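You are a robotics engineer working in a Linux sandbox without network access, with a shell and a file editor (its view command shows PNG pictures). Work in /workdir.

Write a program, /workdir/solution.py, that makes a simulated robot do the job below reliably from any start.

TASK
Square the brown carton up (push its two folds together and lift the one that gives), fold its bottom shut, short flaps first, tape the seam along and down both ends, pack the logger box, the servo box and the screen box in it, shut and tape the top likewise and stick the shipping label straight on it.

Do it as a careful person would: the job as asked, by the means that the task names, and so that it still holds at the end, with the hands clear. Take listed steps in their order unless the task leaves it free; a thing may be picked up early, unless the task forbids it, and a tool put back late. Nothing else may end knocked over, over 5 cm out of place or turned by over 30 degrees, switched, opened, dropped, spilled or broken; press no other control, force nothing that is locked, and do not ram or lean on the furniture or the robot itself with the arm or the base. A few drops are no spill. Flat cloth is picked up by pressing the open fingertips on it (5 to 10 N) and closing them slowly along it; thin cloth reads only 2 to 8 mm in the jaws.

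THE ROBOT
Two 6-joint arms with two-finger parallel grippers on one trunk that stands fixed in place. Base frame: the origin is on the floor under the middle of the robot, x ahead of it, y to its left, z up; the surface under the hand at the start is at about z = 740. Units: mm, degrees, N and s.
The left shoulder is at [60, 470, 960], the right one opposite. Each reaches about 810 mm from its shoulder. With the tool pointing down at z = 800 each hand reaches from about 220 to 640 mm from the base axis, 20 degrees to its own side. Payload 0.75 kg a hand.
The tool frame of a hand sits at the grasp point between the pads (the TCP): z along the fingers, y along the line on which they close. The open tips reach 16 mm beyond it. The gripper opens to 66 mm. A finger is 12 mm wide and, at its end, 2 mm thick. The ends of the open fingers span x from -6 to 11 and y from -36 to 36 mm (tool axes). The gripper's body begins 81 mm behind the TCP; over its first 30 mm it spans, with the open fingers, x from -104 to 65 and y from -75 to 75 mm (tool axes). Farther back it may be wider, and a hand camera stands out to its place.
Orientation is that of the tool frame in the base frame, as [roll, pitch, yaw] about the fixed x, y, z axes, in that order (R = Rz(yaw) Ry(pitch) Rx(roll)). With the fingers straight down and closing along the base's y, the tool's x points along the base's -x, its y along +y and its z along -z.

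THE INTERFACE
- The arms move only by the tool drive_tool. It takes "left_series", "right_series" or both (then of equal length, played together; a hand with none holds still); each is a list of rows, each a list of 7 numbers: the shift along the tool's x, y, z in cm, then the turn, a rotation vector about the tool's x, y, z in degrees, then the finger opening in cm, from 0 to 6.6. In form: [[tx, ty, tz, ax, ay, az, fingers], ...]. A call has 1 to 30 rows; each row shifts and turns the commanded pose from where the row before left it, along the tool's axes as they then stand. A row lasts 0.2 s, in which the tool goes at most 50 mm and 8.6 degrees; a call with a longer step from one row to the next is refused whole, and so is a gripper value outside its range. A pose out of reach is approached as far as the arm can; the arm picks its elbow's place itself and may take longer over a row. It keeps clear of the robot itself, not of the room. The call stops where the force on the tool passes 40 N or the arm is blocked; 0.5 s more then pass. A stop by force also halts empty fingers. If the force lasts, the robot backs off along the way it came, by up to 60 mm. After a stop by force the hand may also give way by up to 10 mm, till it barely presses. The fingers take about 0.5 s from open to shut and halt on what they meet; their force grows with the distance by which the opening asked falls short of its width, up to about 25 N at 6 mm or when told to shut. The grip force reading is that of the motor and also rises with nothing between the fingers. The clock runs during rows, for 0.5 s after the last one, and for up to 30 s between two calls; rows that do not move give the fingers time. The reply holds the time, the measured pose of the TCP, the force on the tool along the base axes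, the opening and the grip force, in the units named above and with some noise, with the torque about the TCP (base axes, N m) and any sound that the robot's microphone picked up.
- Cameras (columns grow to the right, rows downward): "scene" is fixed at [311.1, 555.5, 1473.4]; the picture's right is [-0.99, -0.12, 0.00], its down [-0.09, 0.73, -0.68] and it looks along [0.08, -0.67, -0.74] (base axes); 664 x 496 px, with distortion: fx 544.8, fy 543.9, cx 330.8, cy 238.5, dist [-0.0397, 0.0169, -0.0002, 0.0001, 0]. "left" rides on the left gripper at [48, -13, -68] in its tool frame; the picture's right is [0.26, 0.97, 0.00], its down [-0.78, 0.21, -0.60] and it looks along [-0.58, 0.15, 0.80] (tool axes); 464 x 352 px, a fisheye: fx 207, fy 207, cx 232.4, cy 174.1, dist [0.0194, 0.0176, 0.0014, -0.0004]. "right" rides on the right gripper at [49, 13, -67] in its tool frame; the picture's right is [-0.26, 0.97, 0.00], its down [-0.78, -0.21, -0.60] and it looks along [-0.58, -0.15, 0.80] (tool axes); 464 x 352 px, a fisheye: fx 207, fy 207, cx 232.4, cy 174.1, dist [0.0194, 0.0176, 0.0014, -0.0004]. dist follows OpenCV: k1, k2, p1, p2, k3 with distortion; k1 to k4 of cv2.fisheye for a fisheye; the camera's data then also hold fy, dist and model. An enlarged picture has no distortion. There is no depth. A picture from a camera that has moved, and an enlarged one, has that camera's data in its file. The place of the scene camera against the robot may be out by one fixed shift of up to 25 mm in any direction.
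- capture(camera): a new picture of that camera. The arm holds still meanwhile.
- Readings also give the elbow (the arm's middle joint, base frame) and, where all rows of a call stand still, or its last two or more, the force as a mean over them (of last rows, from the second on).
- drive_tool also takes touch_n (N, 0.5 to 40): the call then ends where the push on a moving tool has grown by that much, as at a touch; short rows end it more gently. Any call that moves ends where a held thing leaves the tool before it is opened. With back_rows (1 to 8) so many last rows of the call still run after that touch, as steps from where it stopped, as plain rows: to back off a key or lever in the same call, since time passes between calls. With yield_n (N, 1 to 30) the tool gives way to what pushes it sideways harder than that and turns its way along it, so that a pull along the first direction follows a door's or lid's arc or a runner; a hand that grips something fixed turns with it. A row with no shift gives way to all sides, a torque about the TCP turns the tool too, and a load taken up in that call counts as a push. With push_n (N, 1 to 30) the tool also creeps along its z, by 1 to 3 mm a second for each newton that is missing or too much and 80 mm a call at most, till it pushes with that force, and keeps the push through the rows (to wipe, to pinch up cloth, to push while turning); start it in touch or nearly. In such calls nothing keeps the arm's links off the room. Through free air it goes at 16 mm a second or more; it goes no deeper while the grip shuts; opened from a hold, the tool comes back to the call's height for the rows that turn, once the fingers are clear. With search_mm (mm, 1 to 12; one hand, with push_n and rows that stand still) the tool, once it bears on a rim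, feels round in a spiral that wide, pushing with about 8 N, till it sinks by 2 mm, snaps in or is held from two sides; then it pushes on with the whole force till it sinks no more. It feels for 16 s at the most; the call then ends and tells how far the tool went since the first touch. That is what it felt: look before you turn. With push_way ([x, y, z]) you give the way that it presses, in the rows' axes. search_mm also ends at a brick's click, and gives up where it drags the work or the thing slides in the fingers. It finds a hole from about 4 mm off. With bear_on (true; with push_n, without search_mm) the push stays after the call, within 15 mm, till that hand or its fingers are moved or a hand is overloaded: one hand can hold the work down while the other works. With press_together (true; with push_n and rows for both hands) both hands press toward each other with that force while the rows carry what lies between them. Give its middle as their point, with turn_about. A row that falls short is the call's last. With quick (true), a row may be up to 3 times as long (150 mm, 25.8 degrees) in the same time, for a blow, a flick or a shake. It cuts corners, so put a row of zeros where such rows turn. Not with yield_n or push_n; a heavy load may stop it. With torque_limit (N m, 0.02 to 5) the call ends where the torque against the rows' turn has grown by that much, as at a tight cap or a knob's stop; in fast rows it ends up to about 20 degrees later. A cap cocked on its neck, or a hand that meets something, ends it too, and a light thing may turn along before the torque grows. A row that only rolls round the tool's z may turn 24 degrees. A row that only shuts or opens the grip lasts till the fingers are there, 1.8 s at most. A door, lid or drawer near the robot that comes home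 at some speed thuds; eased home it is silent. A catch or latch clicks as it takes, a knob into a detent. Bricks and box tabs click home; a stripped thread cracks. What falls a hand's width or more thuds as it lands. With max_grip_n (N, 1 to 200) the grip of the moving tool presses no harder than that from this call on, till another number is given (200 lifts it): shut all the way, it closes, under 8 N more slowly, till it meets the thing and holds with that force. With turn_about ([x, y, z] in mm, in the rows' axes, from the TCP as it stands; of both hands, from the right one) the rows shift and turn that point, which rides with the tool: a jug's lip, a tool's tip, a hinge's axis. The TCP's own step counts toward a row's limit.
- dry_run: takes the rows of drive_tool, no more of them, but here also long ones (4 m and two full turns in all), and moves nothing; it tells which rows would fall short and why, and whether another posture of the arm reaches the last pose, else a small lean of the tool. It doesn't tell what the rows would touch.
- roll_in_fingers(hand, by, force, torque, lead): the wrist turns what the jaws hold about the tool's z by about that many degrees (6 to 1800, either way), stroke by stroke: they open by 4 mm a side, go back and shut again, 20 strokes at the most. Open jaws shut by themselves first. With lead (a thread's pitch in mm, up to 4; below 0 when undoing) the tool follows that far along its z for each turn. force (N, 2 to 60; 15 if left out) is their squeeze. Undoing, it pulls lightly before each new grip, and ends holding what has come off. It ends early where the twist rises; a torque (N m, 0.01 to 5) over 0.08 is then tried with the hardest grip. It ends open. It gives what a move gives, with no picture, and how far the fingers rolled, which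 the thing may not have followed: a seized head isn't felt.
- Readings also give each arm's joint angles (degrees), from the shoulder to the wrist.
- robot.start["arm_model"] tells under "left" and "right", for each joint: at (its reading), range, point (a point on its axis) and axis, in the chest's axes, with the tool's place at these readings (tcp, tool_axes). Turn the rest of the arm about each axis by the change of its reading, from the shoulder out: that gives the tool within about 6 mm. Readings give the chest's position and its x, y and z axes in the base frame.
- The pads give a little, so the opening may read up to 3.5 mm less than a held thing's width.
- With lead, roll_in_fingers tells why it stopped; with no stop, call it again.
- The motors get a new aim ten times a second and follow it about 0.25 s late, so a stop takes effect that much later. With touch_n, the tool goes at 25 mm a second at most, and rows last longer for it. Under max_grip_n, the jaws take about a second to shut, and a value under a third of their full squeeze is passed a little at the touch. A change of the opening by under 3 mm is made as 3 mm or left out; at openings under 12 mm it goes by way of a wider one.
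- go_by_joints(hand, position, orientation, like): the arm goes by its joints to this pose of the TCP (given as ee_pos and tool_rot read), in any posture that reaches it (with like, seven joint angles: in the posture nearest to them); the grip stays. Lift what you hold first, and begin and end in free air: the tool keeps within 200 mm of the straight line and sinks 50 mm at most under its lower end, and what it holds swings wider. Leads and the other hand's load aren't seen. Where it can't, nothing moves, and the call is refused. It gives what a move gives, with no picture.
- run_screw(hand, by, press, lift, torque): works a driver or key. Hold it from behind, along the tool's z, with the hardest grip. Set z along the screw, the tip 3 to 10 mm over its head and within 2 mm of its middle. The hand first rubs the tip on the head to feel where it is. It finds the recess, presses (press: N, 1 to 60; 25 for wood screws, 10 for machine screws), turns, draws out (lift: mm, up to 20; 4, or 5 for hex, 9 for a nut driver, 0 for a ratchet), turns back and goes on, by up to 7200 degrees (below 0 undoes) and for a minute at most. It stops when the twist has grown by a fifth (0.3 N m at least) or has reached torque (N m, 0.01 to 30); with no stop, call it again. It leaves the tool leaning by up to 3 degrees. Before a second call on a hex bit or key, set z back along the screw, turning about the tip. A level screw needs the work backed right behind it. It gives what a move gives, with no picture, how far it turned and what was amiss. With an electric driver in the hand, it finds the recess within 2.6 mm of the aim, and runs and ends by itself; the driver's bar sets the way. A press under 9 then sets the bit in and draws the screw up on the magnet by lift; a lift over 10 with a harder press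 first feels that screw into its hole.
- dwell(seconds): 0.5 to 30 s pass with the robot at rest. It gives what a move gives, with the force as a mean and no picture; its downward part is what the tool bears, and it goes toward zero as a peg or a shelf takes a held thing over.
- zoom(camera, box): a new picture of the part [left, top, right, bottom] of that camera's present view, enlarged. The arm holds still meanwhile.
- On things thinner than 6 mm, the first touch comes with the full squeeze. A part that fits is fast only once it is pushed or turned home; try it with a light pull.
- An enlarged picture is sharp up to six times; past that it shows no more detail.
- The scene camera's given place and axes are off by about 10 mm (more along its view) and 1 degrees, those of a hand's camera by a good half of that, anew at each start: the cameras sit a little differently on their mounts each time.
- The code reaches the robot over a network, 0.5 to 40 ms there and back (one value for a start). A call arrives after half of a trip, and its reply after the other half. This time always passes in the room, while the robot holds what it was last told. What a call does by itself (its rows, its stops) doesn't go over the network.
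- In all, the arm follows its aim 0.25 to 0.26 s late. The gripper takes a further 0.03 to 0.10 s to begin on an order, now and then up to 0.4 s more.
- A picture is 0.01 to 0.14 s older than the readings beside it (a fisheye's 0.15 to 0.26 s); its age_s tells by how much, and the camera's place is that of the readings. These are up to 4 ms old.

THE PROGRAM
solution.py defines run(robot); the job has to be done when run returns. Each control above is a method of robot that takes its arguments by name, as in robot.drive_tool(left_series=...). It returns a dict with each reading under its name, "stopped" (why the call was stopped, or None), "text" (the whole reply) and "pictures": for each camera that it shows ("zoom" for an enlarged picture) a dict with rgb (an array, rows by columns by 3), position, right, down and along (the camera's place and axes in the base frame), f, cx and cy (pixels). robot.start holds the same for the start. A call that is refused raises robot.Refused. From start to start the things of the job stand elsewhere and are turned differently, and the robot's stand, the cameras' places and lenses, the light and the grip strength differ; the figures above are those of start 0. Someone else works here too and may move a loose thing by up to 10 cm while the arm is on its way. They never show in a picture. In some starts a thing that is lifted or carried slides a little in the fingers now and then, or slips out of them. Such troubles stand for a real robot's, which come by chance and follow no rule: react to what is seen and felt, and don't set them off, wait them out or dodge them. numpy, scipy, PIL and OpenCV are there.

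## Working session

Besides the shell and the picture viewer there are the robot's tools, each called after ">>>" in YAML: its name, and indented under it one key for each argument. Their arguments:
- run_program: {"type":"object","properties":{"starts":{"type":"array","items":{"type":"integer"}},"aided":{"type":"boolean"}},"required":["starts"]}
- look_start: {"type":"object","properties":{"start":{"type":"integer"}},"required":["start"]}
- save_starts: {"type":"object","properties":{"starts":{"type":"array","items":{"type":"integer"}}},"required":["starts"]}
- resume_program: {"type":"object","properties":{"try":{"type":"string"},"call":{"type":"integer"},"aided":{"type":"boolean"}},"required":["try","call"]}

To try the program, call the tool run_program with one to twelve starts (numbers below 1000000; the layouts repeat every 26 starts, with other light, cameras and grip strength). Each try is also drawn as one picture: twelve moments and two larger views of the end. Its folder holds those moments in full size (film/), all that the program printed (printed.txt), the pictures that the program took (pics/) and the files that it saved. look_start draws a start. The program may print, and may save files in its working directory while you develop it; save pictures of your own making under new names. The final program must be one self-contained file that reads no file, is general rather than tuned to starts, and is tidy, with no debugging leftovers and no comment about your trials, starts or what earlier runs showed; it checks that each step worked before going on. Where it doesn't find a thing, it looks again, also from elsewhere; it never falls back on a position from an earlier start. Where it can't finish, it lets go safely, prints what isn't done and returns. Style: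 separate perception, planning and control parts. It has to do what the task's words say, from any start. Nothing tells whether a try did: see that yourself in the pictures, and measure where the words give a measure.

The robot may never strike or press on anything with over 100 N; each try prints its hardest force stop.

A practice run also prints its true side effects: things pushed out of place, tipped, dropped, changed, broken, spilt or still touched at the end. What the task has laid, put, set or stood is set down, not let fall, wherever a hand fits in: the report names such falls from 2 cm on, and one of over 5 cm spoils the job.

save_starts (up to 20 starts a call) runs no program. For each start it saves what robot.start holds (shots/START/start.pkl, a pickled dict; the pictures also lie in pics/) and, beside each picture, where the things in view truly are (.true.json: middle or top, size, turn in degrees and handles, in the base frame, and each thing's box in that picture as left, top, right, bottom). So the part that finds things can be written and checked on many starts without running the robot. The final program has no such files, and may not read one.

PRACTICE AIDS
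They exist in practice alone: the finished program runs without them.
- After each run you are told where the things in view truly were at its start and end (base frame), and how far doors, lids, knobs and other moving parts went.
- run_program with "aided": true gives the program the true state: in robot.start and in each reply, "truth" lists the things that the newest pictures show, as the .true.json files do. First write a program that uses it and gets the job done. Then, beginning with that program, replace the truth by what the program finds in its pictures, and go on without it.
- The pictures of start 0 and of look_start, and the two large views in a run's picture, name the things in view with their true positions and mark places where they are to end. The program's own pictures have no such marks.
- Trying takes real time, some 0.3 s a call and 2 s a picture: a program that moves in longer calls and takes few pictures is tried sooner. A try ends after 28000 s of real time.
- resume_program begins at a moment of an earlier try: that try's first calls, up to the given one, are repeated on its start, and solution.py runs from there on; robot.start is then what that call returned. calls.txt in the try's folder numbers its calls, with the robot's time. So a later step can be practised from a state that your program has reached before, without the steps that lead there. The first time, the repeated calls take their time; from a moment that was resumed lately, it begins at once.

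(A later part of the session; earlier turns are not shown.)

View /workdir/tmp/m.png

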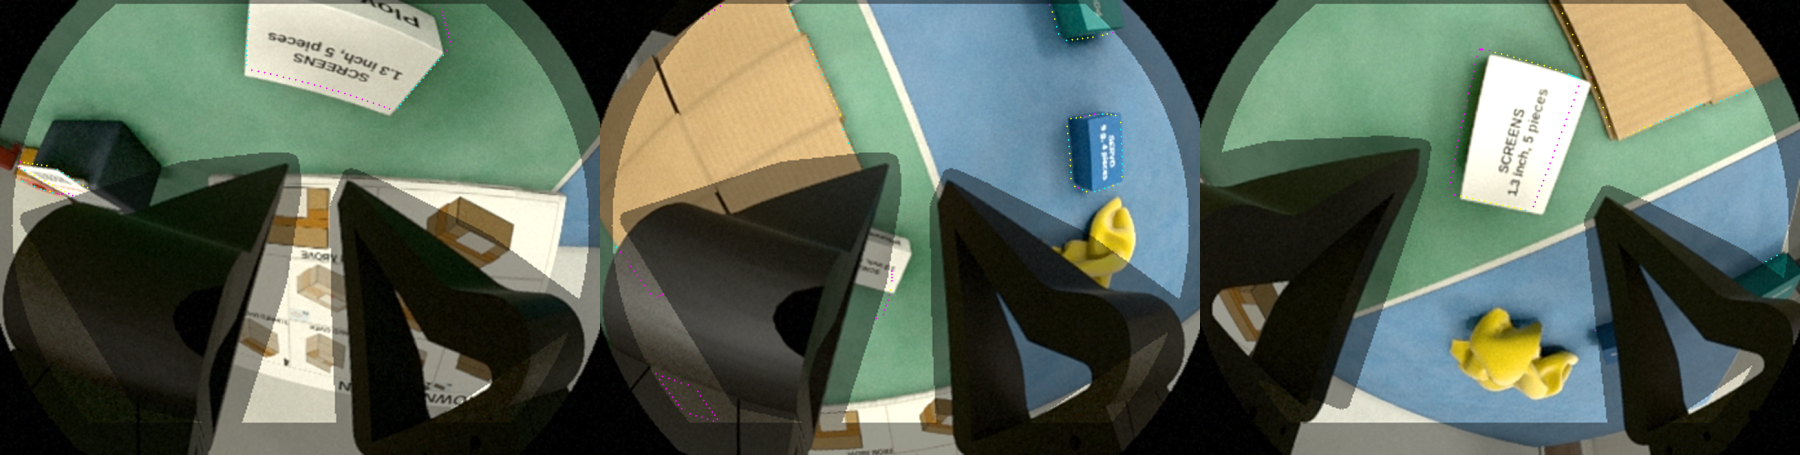

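View /workdir/runs/094_start8/film.png

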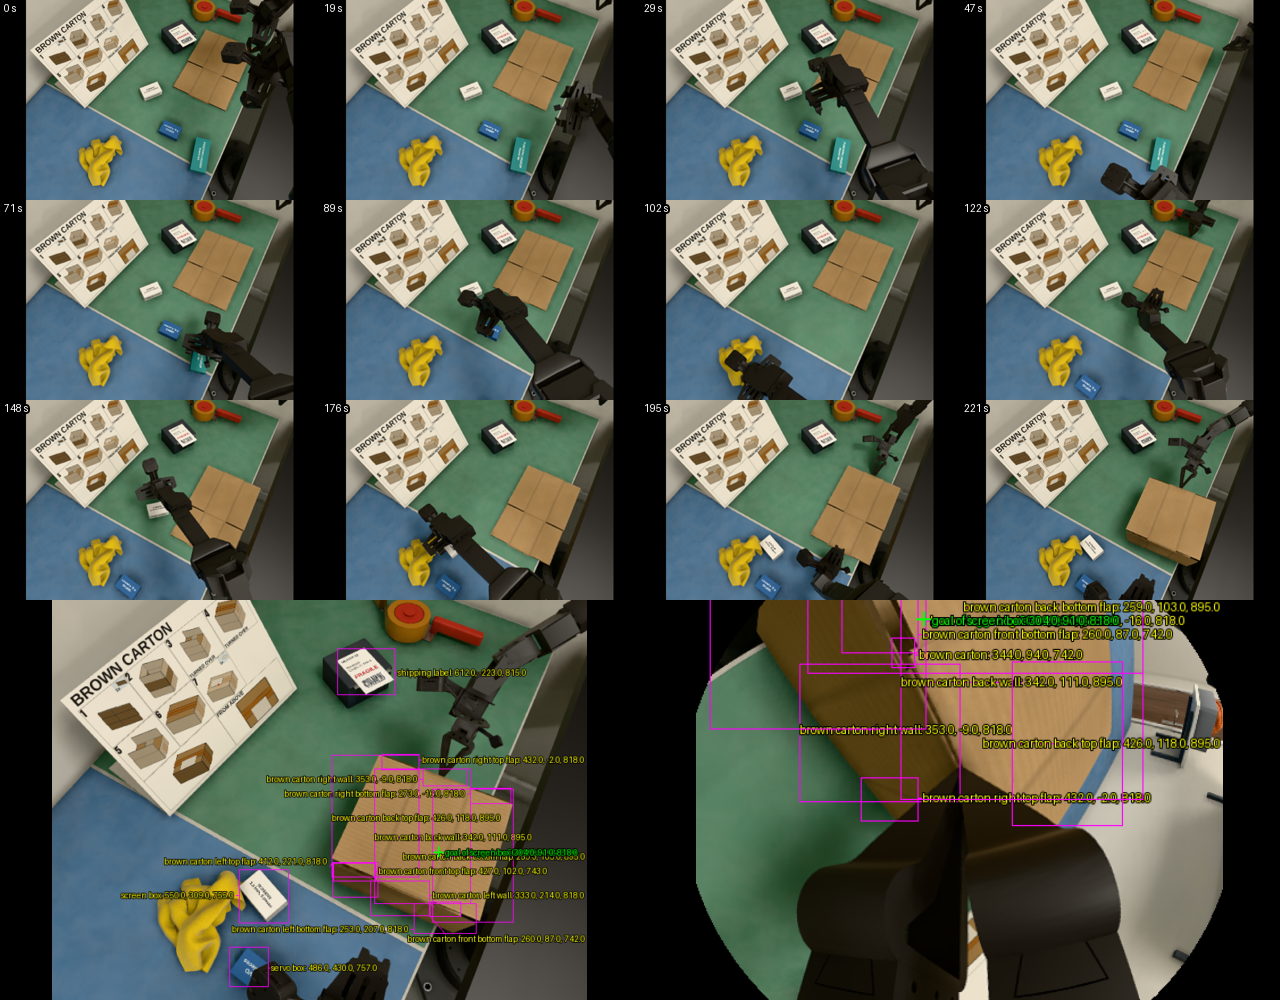

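```bash
cd /workdir; ls; wc -l dev/*.py
```

```text
dev
dev_ctx9_backup
dev_old
mont.py
pics
runs
shots
solution.py
start0
tmp
   156 dev/base.py
    59 dev/bot.py
    12 dev/c1.py
    31 dev/c2.py
    15 dev/c3.py
   373 dev/core.py
    66 dev/dbg.py
    72 dev/ex.py
    82 dev/fit.py
    37 dev/hand.py
    78 dev/har.py
     8 dev/hist.py
    17 dev/id.py
    11 dev/id2.py
    11 dev/id3.py
   328 dev/job.py
   342 dev/job2.py
    17 dev/ortho.py
    25 dev/ov.py
    85 dev/plan.py
    33 dev/sdbg.py
    13 dev/sdbg2.py
   392 dev/see.py
    24 dev/shapes.py
   165 dev/ways.py
  2452 total
```

```bash
cd /workdir; cat dev/core.py dev/plan.py
```

```text
"""geometry, kinematics, low-level control"""
import numpy as np
from scipy.spatial.transform import Rotation

SIDES = ('left', 'right')
X, Y, Z = np.eye(3)
TABLE = 740.0


def vec(*a):
    return np.array(a, float)


def unit(v):
    return np.asarray(v, float) / np.linalg.norm(v)


def norm(v):
    return float(np.linalg.norm(v))


def sind(a):
    return np.sin(np.radians(a))


def cosd(a):
    return np.cos(np.radians(a))


def atand(y, x):
    return np.degrees(np.arctan2(y, x))


def wrap(a, period=360):
    return (a + period / 2) % period - period / 2


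def cross(a, b):
    return np.array([a[1] * b[2] - a[2] * b[1], a[2] * b[0] - a[0] * b[2], a[0] * b[1] - a[1] * b[0]])


def turn(v):
    """Rotation matrix of a rotation vector in degrees."""
    a = norm(v)
    if a < 1e-9:
        return np.eye(3)
    x, y, z = v / a
    k = np.array([[0, -z, y], [z, 0, -x], [-y, x, 0]])
    return np.eye(3) + sind(a) * k + (1 - cosd(a)) * k @ k


def rotvec(R):
    return Rotation.from_matrix(R).as_rotvec(degrees=True)


def axes(z, x=None, y=None):
    """Right-handed axes with this z, and x or y as near to the given one as can be."""
    z = unit(z)
    y = unit(cross(z, x)) if y is None else unit(y - z * (y @ z))
    return np.c_[cross(y, z), y, z]


class Pose:
    def __init__(self, p=(0, 0, 0), R=np.eye(3)):
        self.p, self.R = np.array(p, float), R

    def __matmul__(self, other):
        return Pose(self.at(other.p), self.R @ other.R)

    def __add__(self, shift):
        return Pose(self.p + shift, self.R)

    def __sub__(self, shift):
        return Pose(self.p - shift, self.R)

    def inv(self):
        return Pose(-self.p @ self.R, self.R.T)

    def at(self, *point):
        return np.array(point if len(point) == 3 else point[0], float) @ self.R.T + self.p

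    def local(self, point):
        return (point - self.p) @ self.R

    def nudged(self, d):
        return Pose(self.p + d[:3], turn(d[3:]) @ self.R)

    def minus(self, other):
        return np.r_[self.p - other.p, rotvec(self.R @ other.R.T)]

    def turned(self, v, about):
        R = turn(v)
        return Pose(about + R @ (self.p - about), R @ self.R)

    def toward(self, other, share):
        return self.nudged(other.minus(self) * share)


UPPER, FORE, HAND = np.hypot(300, 60), 300.0, 199.7
LIMITS = np.array([[-175, -104, 2, -175, -105, -175], [175, 70, 178, 175, 126, 175]], float)
TOOL_AXES = np.array([[0, 0, 1], [0, 1, 0], [-1, 0, 0.]])
SIGN = {'left': 1, 'right': -1}


def shoulder(side):
    return vec(60, 470 * SIGN[side], 960)


def chain(side, q):
    """Tool pose, and a point and the direction of each joint's axis."""
    s, S = SIGN[side], shoulder(side)
    upper = turn(-s * q[0] * Z) @ turn(q[1] * Y)
    elbow = S + upper @ vec(60, 0, 300)
    fore = upper @ turn((q[2] - 90) * Y)
    wrist = elbow + fore[:, 0] * FORE
    hand = fore @ turn(-s * q[3] * X) @ turn(q[4] * Y)
    tool = Pose(wrist + hand[:, 0] * HAND, hand @ turn(-s * q[5] * X) @ TOOL_AXES)
    return (tool, np.array([S, S, elbow, wrist, wrist, wrist]),
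            np.array([-s * Z, upper[:, 1], upper[:, 1], -s * fore[:, 0], hand[:, 1], -s * hand[:, 0]]))


def fk(side, q):
    return chain(side, q)[0]


def ik(side, pose, near=None, margin=0, by_bend=False):
    """Joint angles for a pose (the wrist's posture nearest to near), or None."""
    s = SIGN[side]
    w = pose.p - pose.R[:, 2] * HAND - shoulder(side)
    d = norm(w)
    if not 60 < d < UPPER + FORE - 1:
        return None
    azimuth, rise = atand(w[1], w[0]), atand(w[2], np.hypot(w[0], w[1]))
    upper = rise + np.degrees(np.arccos((UPPER ** 2 + d * d - FORE ** 2) / (2 * UPPER * d)))
    fore = rise - np.degrees(np.arccos((FORE ** 2 + d * d - UPPER ** 2) / (2 * FORE * d)))
    q2 = atand(300, 60) - upper
    T = (turn(azimuth * Z) @ turn(-fore * Y)).T @ pose.R
    z, found = T[:, 2], []
    for flip in (1, -1):
        bend = flip * np.degrees(np.arccos(np.clip(z[0], -1, 1)))
        roll = atand(flip * z[1], -flip * z[2])
        rest = (turn(roll * X) @ turn(bend * Y)).T @ T
        found.append(vec(-s * azimuth, q2, 90 - fore - q2, -s * roll, bend, -s * atand(rest[2, 1], rest[1, 1])))
    q = found[0] if near is None else min(found, key=lambda q: np.abs(wrap(q - near))[[4] if by_bend else [3, 4, 5]].sum())
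    if margin is None or (np.all(q > LIMITS[0] + margin) and np.all(q < LIMITS[1] - margin)):
        return q
    return None


def weight_torques(side, q, load=(0, Z)):
    tool, points, dirs = chain(side, q)
    S, elbow, wrist = points[1:4]
    parts = [(.8, (S + elbow) / 2, 1), (.8, elbow + (wrist - elbow) * .61, 2), (.85, tool.at(0, 0, -107), 5),
             (load[0], tool.at(load[1]), 5)]
    tau = np.zeros(6)
    for mass, centre, last in parts:
        arm = (centre - points) / 1000
        tau[:last + 1] += (9.81 * mass * (dirs[:, 1] * arm[:, 0] - dirs[:, 0] * arm[:, 1]))[:last + 1]
    return tau


def filled(poses):
    """The path through these poses in short steps."""
    path = poses[:1]
    for a, b in zip(poses, poses[1:]):
        d = b.minus(a)
        n = int(max(norm(d[:3]) / 50, norm(d[3:]) / 12)) + 1
        path += [a.nudged(d * k / n) for k in range(1, n + 1)]
    return path


def posture(side, poses, now=None):
    """(room to the joints' ends in degrees, first joint angles) of the wrist posture that suits a path best."""
    found, poses = [], filled(poses)
    for near in (vec(0, 0, 0, 0, 90, 0), vec(0, 0, 0, 0, -90, 0)) if now is None else (now,):
        room, path = 60, []
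        for pose in poses:
            q = ik(side, pose, path[-1] if path else near, None, by_bend=not path and now is None)
            if q is None:
                room = -360
                break
            step = np.abs(q - path[-1]).max() if path else 0
            room = min(room, *(q - LIMITS[0]), *((LIMITS[1] - q) * (1, 3, 1, 1, 1, 1)), 2 * (q[2] - 20), 70 - step)
            path.append(q)
        found.append((room - .02 * np.abs([q[3:] for q in path] or 0).mean(), path[0] if path else None))
    return max(found, key=lambda f: f[0])


SAG, GIVE = vec(0, .137, .125, .68, .32, .3), vec(.73, .17, .15, .62, .31, 3)
DRAG, DRAG_LOAD = vec(.13, .2, .5, .2, .3, .2), vec(0, .09, 0, 0, 0, 0)


class Failed(Exception):
    pass


class Arm:
    """What is known of one arm. Poses are true ones: the readings corrected by the errors of its joints and of its base."""

    def __init__(self, side, reading):
        self.side = side
        self.errors = np.zeros(11)
        self.fix = np.zeros(6)
        self.lead = np.zeros(6)
        self.load = (0, Z)
        self.push = (np.zeros(3), 16 * Z)
        self.grip = 66.0
        self.read(reading)
        self.goal = self.pose
        self.aim = self.q
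        self.sent = self.reading

    def read(self, r):
        s = self.side
        self.reading = Pose(r[s + '_ee_pos'], Rotation.from_euler('xyz', r[s + '_tool_rot'], degrees=True).as_matrix())
        joints = np.delete(np.array(r[s + '_joint angles'], float), 2)
        q = ik(s, self.reading, joints, None)
        self.q = joints if q is None or np.abs(q - joints).max() > 3 else q
        self.force = np.array(r[s + '_contact_force'], float)
        self.moment = np.array(r[s + '_moment'], float)
        self.gap, self.squeeze = r[s + '_finger_gap'], r[s + '_grasp_force']

    @property
    def offset(self):
        return self.errors[:6]

    @property
    def base(self):
        return Pose().turned(vec(*self.errors[9:], 0), shoulder(self.side)) + self.errors[6:9]

    @property
    def pose(self):
        return self.base @ fk(self.side, self.q + self.offset)

    @property
    def error(self):
        return self.pose.minus(self.goal)

    def settle(self):
        """After a stop the robot's command is where the arm stands."""
        self.goal, self.aim, self.lead, self.sent = self.pose, self.q, np.zeros(6), self.reading

    def command(self, goal, near, lead, posture=False):
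        """Joint target, friction lead and the pose to command so that the tool truly comes to goal."""
        q = ik(self.side, self.base.inv() @ goal.nudged(self.fix), near, None)
        if q is None or np.abs(q - near).max() > (100 if abs(q[4]) > 15 else 200) or np.any((q - self.offset - LIMITS[0]) * (LIMITS[1] - q + self.offset) < 0):
            raise Failed(f'the {self.side} hand cannot reach {goal.p.round()}')
        q = q - self.offset
        tau = weight_torques(self.side, q, self.load)
        drag = DRAG + DRAG_LOAD * np.abs(tau)
        lead = np.zeros(6) if lead is None else np.clip(lead + 8 * (q - near), -drag, drag)
        tool, points, dirs = chain(self.side, q)
        force, point = self.push
        press = np.cross(dirs, tool.at(point) - points) @ force / 1000
        return q, lead, fk(self.side, q - SAG * tau + GIVE * press + lead)


class Control:
    def __init__(self, robot):
        self.robot = robot
        self.arms = {s: Arm(s, robot.start) for s in SIDES}
        self.reply = robot.start

    def __getitem__(self, side):
        return self.arms[side]

    def call(self, name, **args):
        reply = getattr(self.robot, name)(**args)
        if 'left_ee_pos' in reply:
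            self.reply = reply
            for arm in self.arms.values():
                arm.read(reply)
        return reply

    def done(self):
        pass

    def jump(self, side, goal, near=None):
        """Go by the joints, through free air."""
        arm = self[side]
        arm.fix = np.zeros(6)
        q = ik(side, goal, near)
        if q is None:
            raise Failed(f'the {side} hand cannot reach {goal.p.round()}')
        q, _, sent = arm.command(goal, q, None)
        reply = self.call('go_by_joints', hand=side, position=sent.p.tolist(), like=np.insert(q, 2, 0).tolist(),
                          orientation=Rotation.from_matrix(sent.R).as_euler('xyz', degrees=True).tolist())
        arm.goal, arm.aim, arm.sent, arm.lead = goal, q, sent, np.zeros(6)
        for s in SIDES:
            if reply['stopped'] and (s == side or f'({s} hand)' in reply['stopped']):
                self[s].settle()
        self.done()
        return not reply['stopped']

    def move(self, paths, speed=150, spin=30, grip={}, push={}, wait=0, relax=True, **options):
        """Move the hands together through their lists of poses; False if the robot stopped on the way."""
        paths = {s: p if isinstance(p, list) else [p] for s, p in paths.items()}
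        count = max(map(len, paths.values()))
        goals = {s: [(self[s].goal, self[s].push[0])] for s in paths}
        for i in range(count):
            ends = {s: p[min(i, len(p) - 1)] or goals[s][-1][0] for s, p in paths.items()}
            steps = [ends[s].minus(goals[s][-1][0]) for s in paths]
            n = int(np.ceil(max(max(norm(d[:3]) / speed, norm(d[3:]) / spin, .01) for d in steps) * 5 - 1e-6))
            for s in paths:
                (pose, before), after = goals[s][-1], np.broadcast_to(push.get(s, self[s].push)[0], (count, 3))[i]
                goals[s] += [(pose.toward(ends[s], k / n), before + (after - before) * k / n) for k in range(1, n + 1)]
        plan = {}
        for s in paths:
            arm = self[s]
            arm.grip = grip.get(s, arm.grip)
            plan[s] = [(arm.goal, arm.aim, arm.lead, arm.sent)]
            for goal, force in goals[s][1:] + goals[s][-1:] * (wait + relax):
                arm.push = (force, push.get(s, arm.push)[1])
                plan[s].append((goal, *arm.command(goal, *plan[s][-1][1:3])))
            if relax:
                plan[s].append((goal, *arm.command(goal, plan[s][-1][1], None)))
        return self.play(plan, options)

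    def play(self, plan, options, tries=3):
        """Send each hand's list of (goal, joints, lead, command), which begins with its present state."""
        lists = list(plan.values())
        for i in reversed(range(1, len(lists[0]))):
            steps = [rows[i][3].minus(rows[i - 1][3]) for rows in lists]
            n = int(max(max(norm(d[:3]) / 45, norm(d[3:]) / 8) for d in steps)) + 1
            for rows in lists:
                rows[i:i] = [(*rows[i][:3], rows[i - 1][3].toward(rows[i][3], k / n)) for k in range(1, n)]
        for first in range(0, len(lists[0]) - 1, 30):
            part = {s: rows[first:first + 31] for s, rows in plan.items()}
            series = {s + '_series': [[*(a[3].local(b[3].p) / 10).tolist(), *rotvec(a[3].R.T @ b[3].R).tolist(), self[s].grip / 10]
                                      for a, b in zip(rows, rows[1:])] for s, rows in part.items()}
            reply = self.call('drive_tool', **series, **options)
            short = [s for s in part if f'{s} hand out of reach' in reply['text']]
            stopped = reply['stopped'] or (short and 'out of reach')
            reached = len(part[s := next(iter(part))]) - 1
            if stopped:
                reached = min(range(reached + 1), key=lambda k: sum(norm(rows[k][3].minus(self[s].reading)) for s, rows in part.items()))
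            for s, rows in part.items():
                arm = self[s]
                arm.goal, arm.aim, arm.lead, arm.sent = rows[reached]
                if reply['stopped'] and (f'({s} hand)' in stopped or len(part) == 1):
                    arm.settle()
                elif s in short:
                    arm.goal, arm.aim, arm.sent = arm.pose, arm.q, arm.sent.nudged(arm.error)
            self.done()
            if stopped and 'left the tool' in stopped and tries:
                rest = {s: [(self[s].goal, self[s].aim, self[s].lead, self[s].sent)] + rows[first + reached:] for s, rows in plan.items()}
                return self.play(rest, options, tries - 1)
            if stopped:
                return False
        return True

    def trim(self, *sides, tol=1.2, free=(), tries=3):
        """Correct what is left between the hands and their goals, but for the free directions."""
        for _ in range(tries):
            off = []
            for s in sides:
                e = self[s].error
                for d in free:
                    e[:3] -= d * (e[:3] @ d)
                if norm(e[:3]) > tol or norm(e[3:]) > max(1, tol / 2):
                    self[s].fix = np.clip(self[s].fix - .8 * np.clip(e, -10, 10), -25, 25)
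                    off.append(s)
            if not off or not self.move({s: None for s in off}):
                break

    def follow(self, paths, gain=.7, most=30, **options):
        """Go through the poses one by one against a load, making up for what the arms give way."""
        for poses in zip(*paths.values()):
            if not self.move(dict(zip(paths, poses)), relax=False, **options):
                return False
            for s in paths:
                self[s].fix[:3] = np.clip(self[s].fix[:3] - gain * self[s].error[:3], -most, most)
        return True
from core import *

HAND_BALLS = np.array([(0, 30, 0, 18), (0, -30, 0, 18), (0, 0, 0, 18), (0, 32, -45, 32), (0, -32, -45, 32), (0, 55, -90, 28), (0, -55, -90, 28),
                       (0, 0, -90, 35), (-88, 0, -122, 40), (-45, 0, -125, 30), (45, 0, -88, 32), (0, 0, -150, 42), (0, 0, -200, 45)], float)


FINGER = np.array([(x, y, z) for xs, ys, z in (((-4, 9), (0, 2), 16), ((-10, 14), (1, 8), 1), ((-15, 18), (1, 14), -14), ((-21, 23), (2, 20), -29),
                                               ((-28, 28), (4, 28), -52)) for x in xs for y in ys], float)
BODY = np.array([(x, y, z) for xs, ys, zs in (((-8, 8), range(-75, 76, 25), (-71,)), ((-22, 22), range(-75, 76, 25), (-83, -106)),
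                                              ((42, 65), (-24, 0, 24), (-76, -100)), ((-104,), (-25, 0, 25), (-102,)),
                                              ((-116, -72), (-25, 0, 25), (-125, -146)), ((-35, 30), (-28, 28), (-150, -200)))
                 for x in xs for y in ys for z in zs], float)


def hand_points(pose, gap):
    """Points on the outline of a hand, as balls without a radius."""
    one = FINGER + Y * gap / 2
    points = pose.at(np.vstack([one, one * vec(1, -1, 1), BODY]))
    return np.c_[points, np.zeros(len(points))]


def balls(side, q, held=()):
    """Balls (x, y, z, radius) that cover the hand, what it holds and the arm."""
    tool, points, _ = chain(side, q)
    S, elbow, wrist = points[1:4]
    hand = np.vstack([HAND_BALLS, *held])
    arm = [(*(wrist + (elbow - wrist) * t), 42) for t in (.2, .4, .6, .8, 1)] + [(*(elbow + (S - elbow) * t), 48) for t in (.2, .4)]
    return np.vstack([np.c_[tool.at(hand[:, :3]), hand[:, 3]], arm])


def depth(points, block):
    """Distance of points from a block (pose, half size); below zero inside it."""
    d = np.abs(block[0].local(points)) - block[1]
    return np.linalg.norm(np.maximum(d, 0), axis=1) + np.minimum(d.max(1), 0)


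def clearance(mine, blocks, other=None):
    gaps = [(depth(mine[:, :3], b) - mine[:, 3]).min() for b in blocks]
    if other is not None:
        gaps.append((np.linalg.norm(mine[:, None, :3] - other[:, :3], axis=2) - mine[:, 3:] - other[:, 3]).min())
    return min(gaps)


def route(side, start, end, blocks, other, held=(), margin=30):
    """Joint angles to pass through from start to end, clear of the blocks and of the other arm's balls."""
    room = lambda q: clearance(balls(side, q, held), blocks, other)
    weights = vec(3, 2.5, 2, 1, 1, .6)
    far = lambda a, b: norm((a - b) * weights)
    tight = [(q, room(q) - 2) for q in (start, end)]

    def free(a, b):
        shares = np.linspace(0, 1, int(far(a, b) / 12) + 3)[1:-1]
        for t in sorted(shares, key=lambda t: abs(t - .5) % .25):
            q = a + (b - a) * t
            if room(q) < min(margin, *(least + far(q, at) / 3 for at, least in tight)):
                return False
        return True

    if free(start, end):
        return [end]
    rng, found = np.random.default_rng(0), []
    for n in range(1500):
        shares = np.sort(rng.uniform(-.1, 1.1, 1 + (n > 300)))
        vias = [np.clip(start + (end - start) * t + rng.normal(size=6) * min(45, 15 + n / 10), LIMITS[0] + 8, LIMITS[1] - 8) for t in shares]
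        path = [start, *vias, end]
        length = sum(far(a, b) for a, b in zip(path, path[1:]))
        if all(length < f[0] for f in found) and all(room(q) > margin for q in vias) and all(free(a, b) for a, b in zip(path, path[1:])):
            found.append((length, path[1:]))
        if found and n > 120:
            return found[-1][1]
    raise Failed(f'there is no free way for the {side} arm')


def hops(side, start, end):
    """A straight way of the joints, split till the tool keeps near a straight line in each part."""
    a, b = fk(side, start).p, fk(side, end).p
    between = [(fk(side, start + (end - start) * t).p, a + (b - a) * t) for t in (.25, .5, .75)]
    if all(norm(p - line) < 110 and p[2] > min(a[2], b[2]) - 25 for p, line in between) and np.abs(end - start).max() < 150:
        return [end]
    middle = (start + end) / 2
    return hops(side, start, middle) + hops(side, middle, end)


ROOM = [(Pose((500, 0, TABLE - 100)), vec(1000, 1500, 100)), (Pose((-140, 0, 733)), vec(300, 700, 100)),
        (Pose((1040, 0, 900)), vec(300, 1500, 250))]
```

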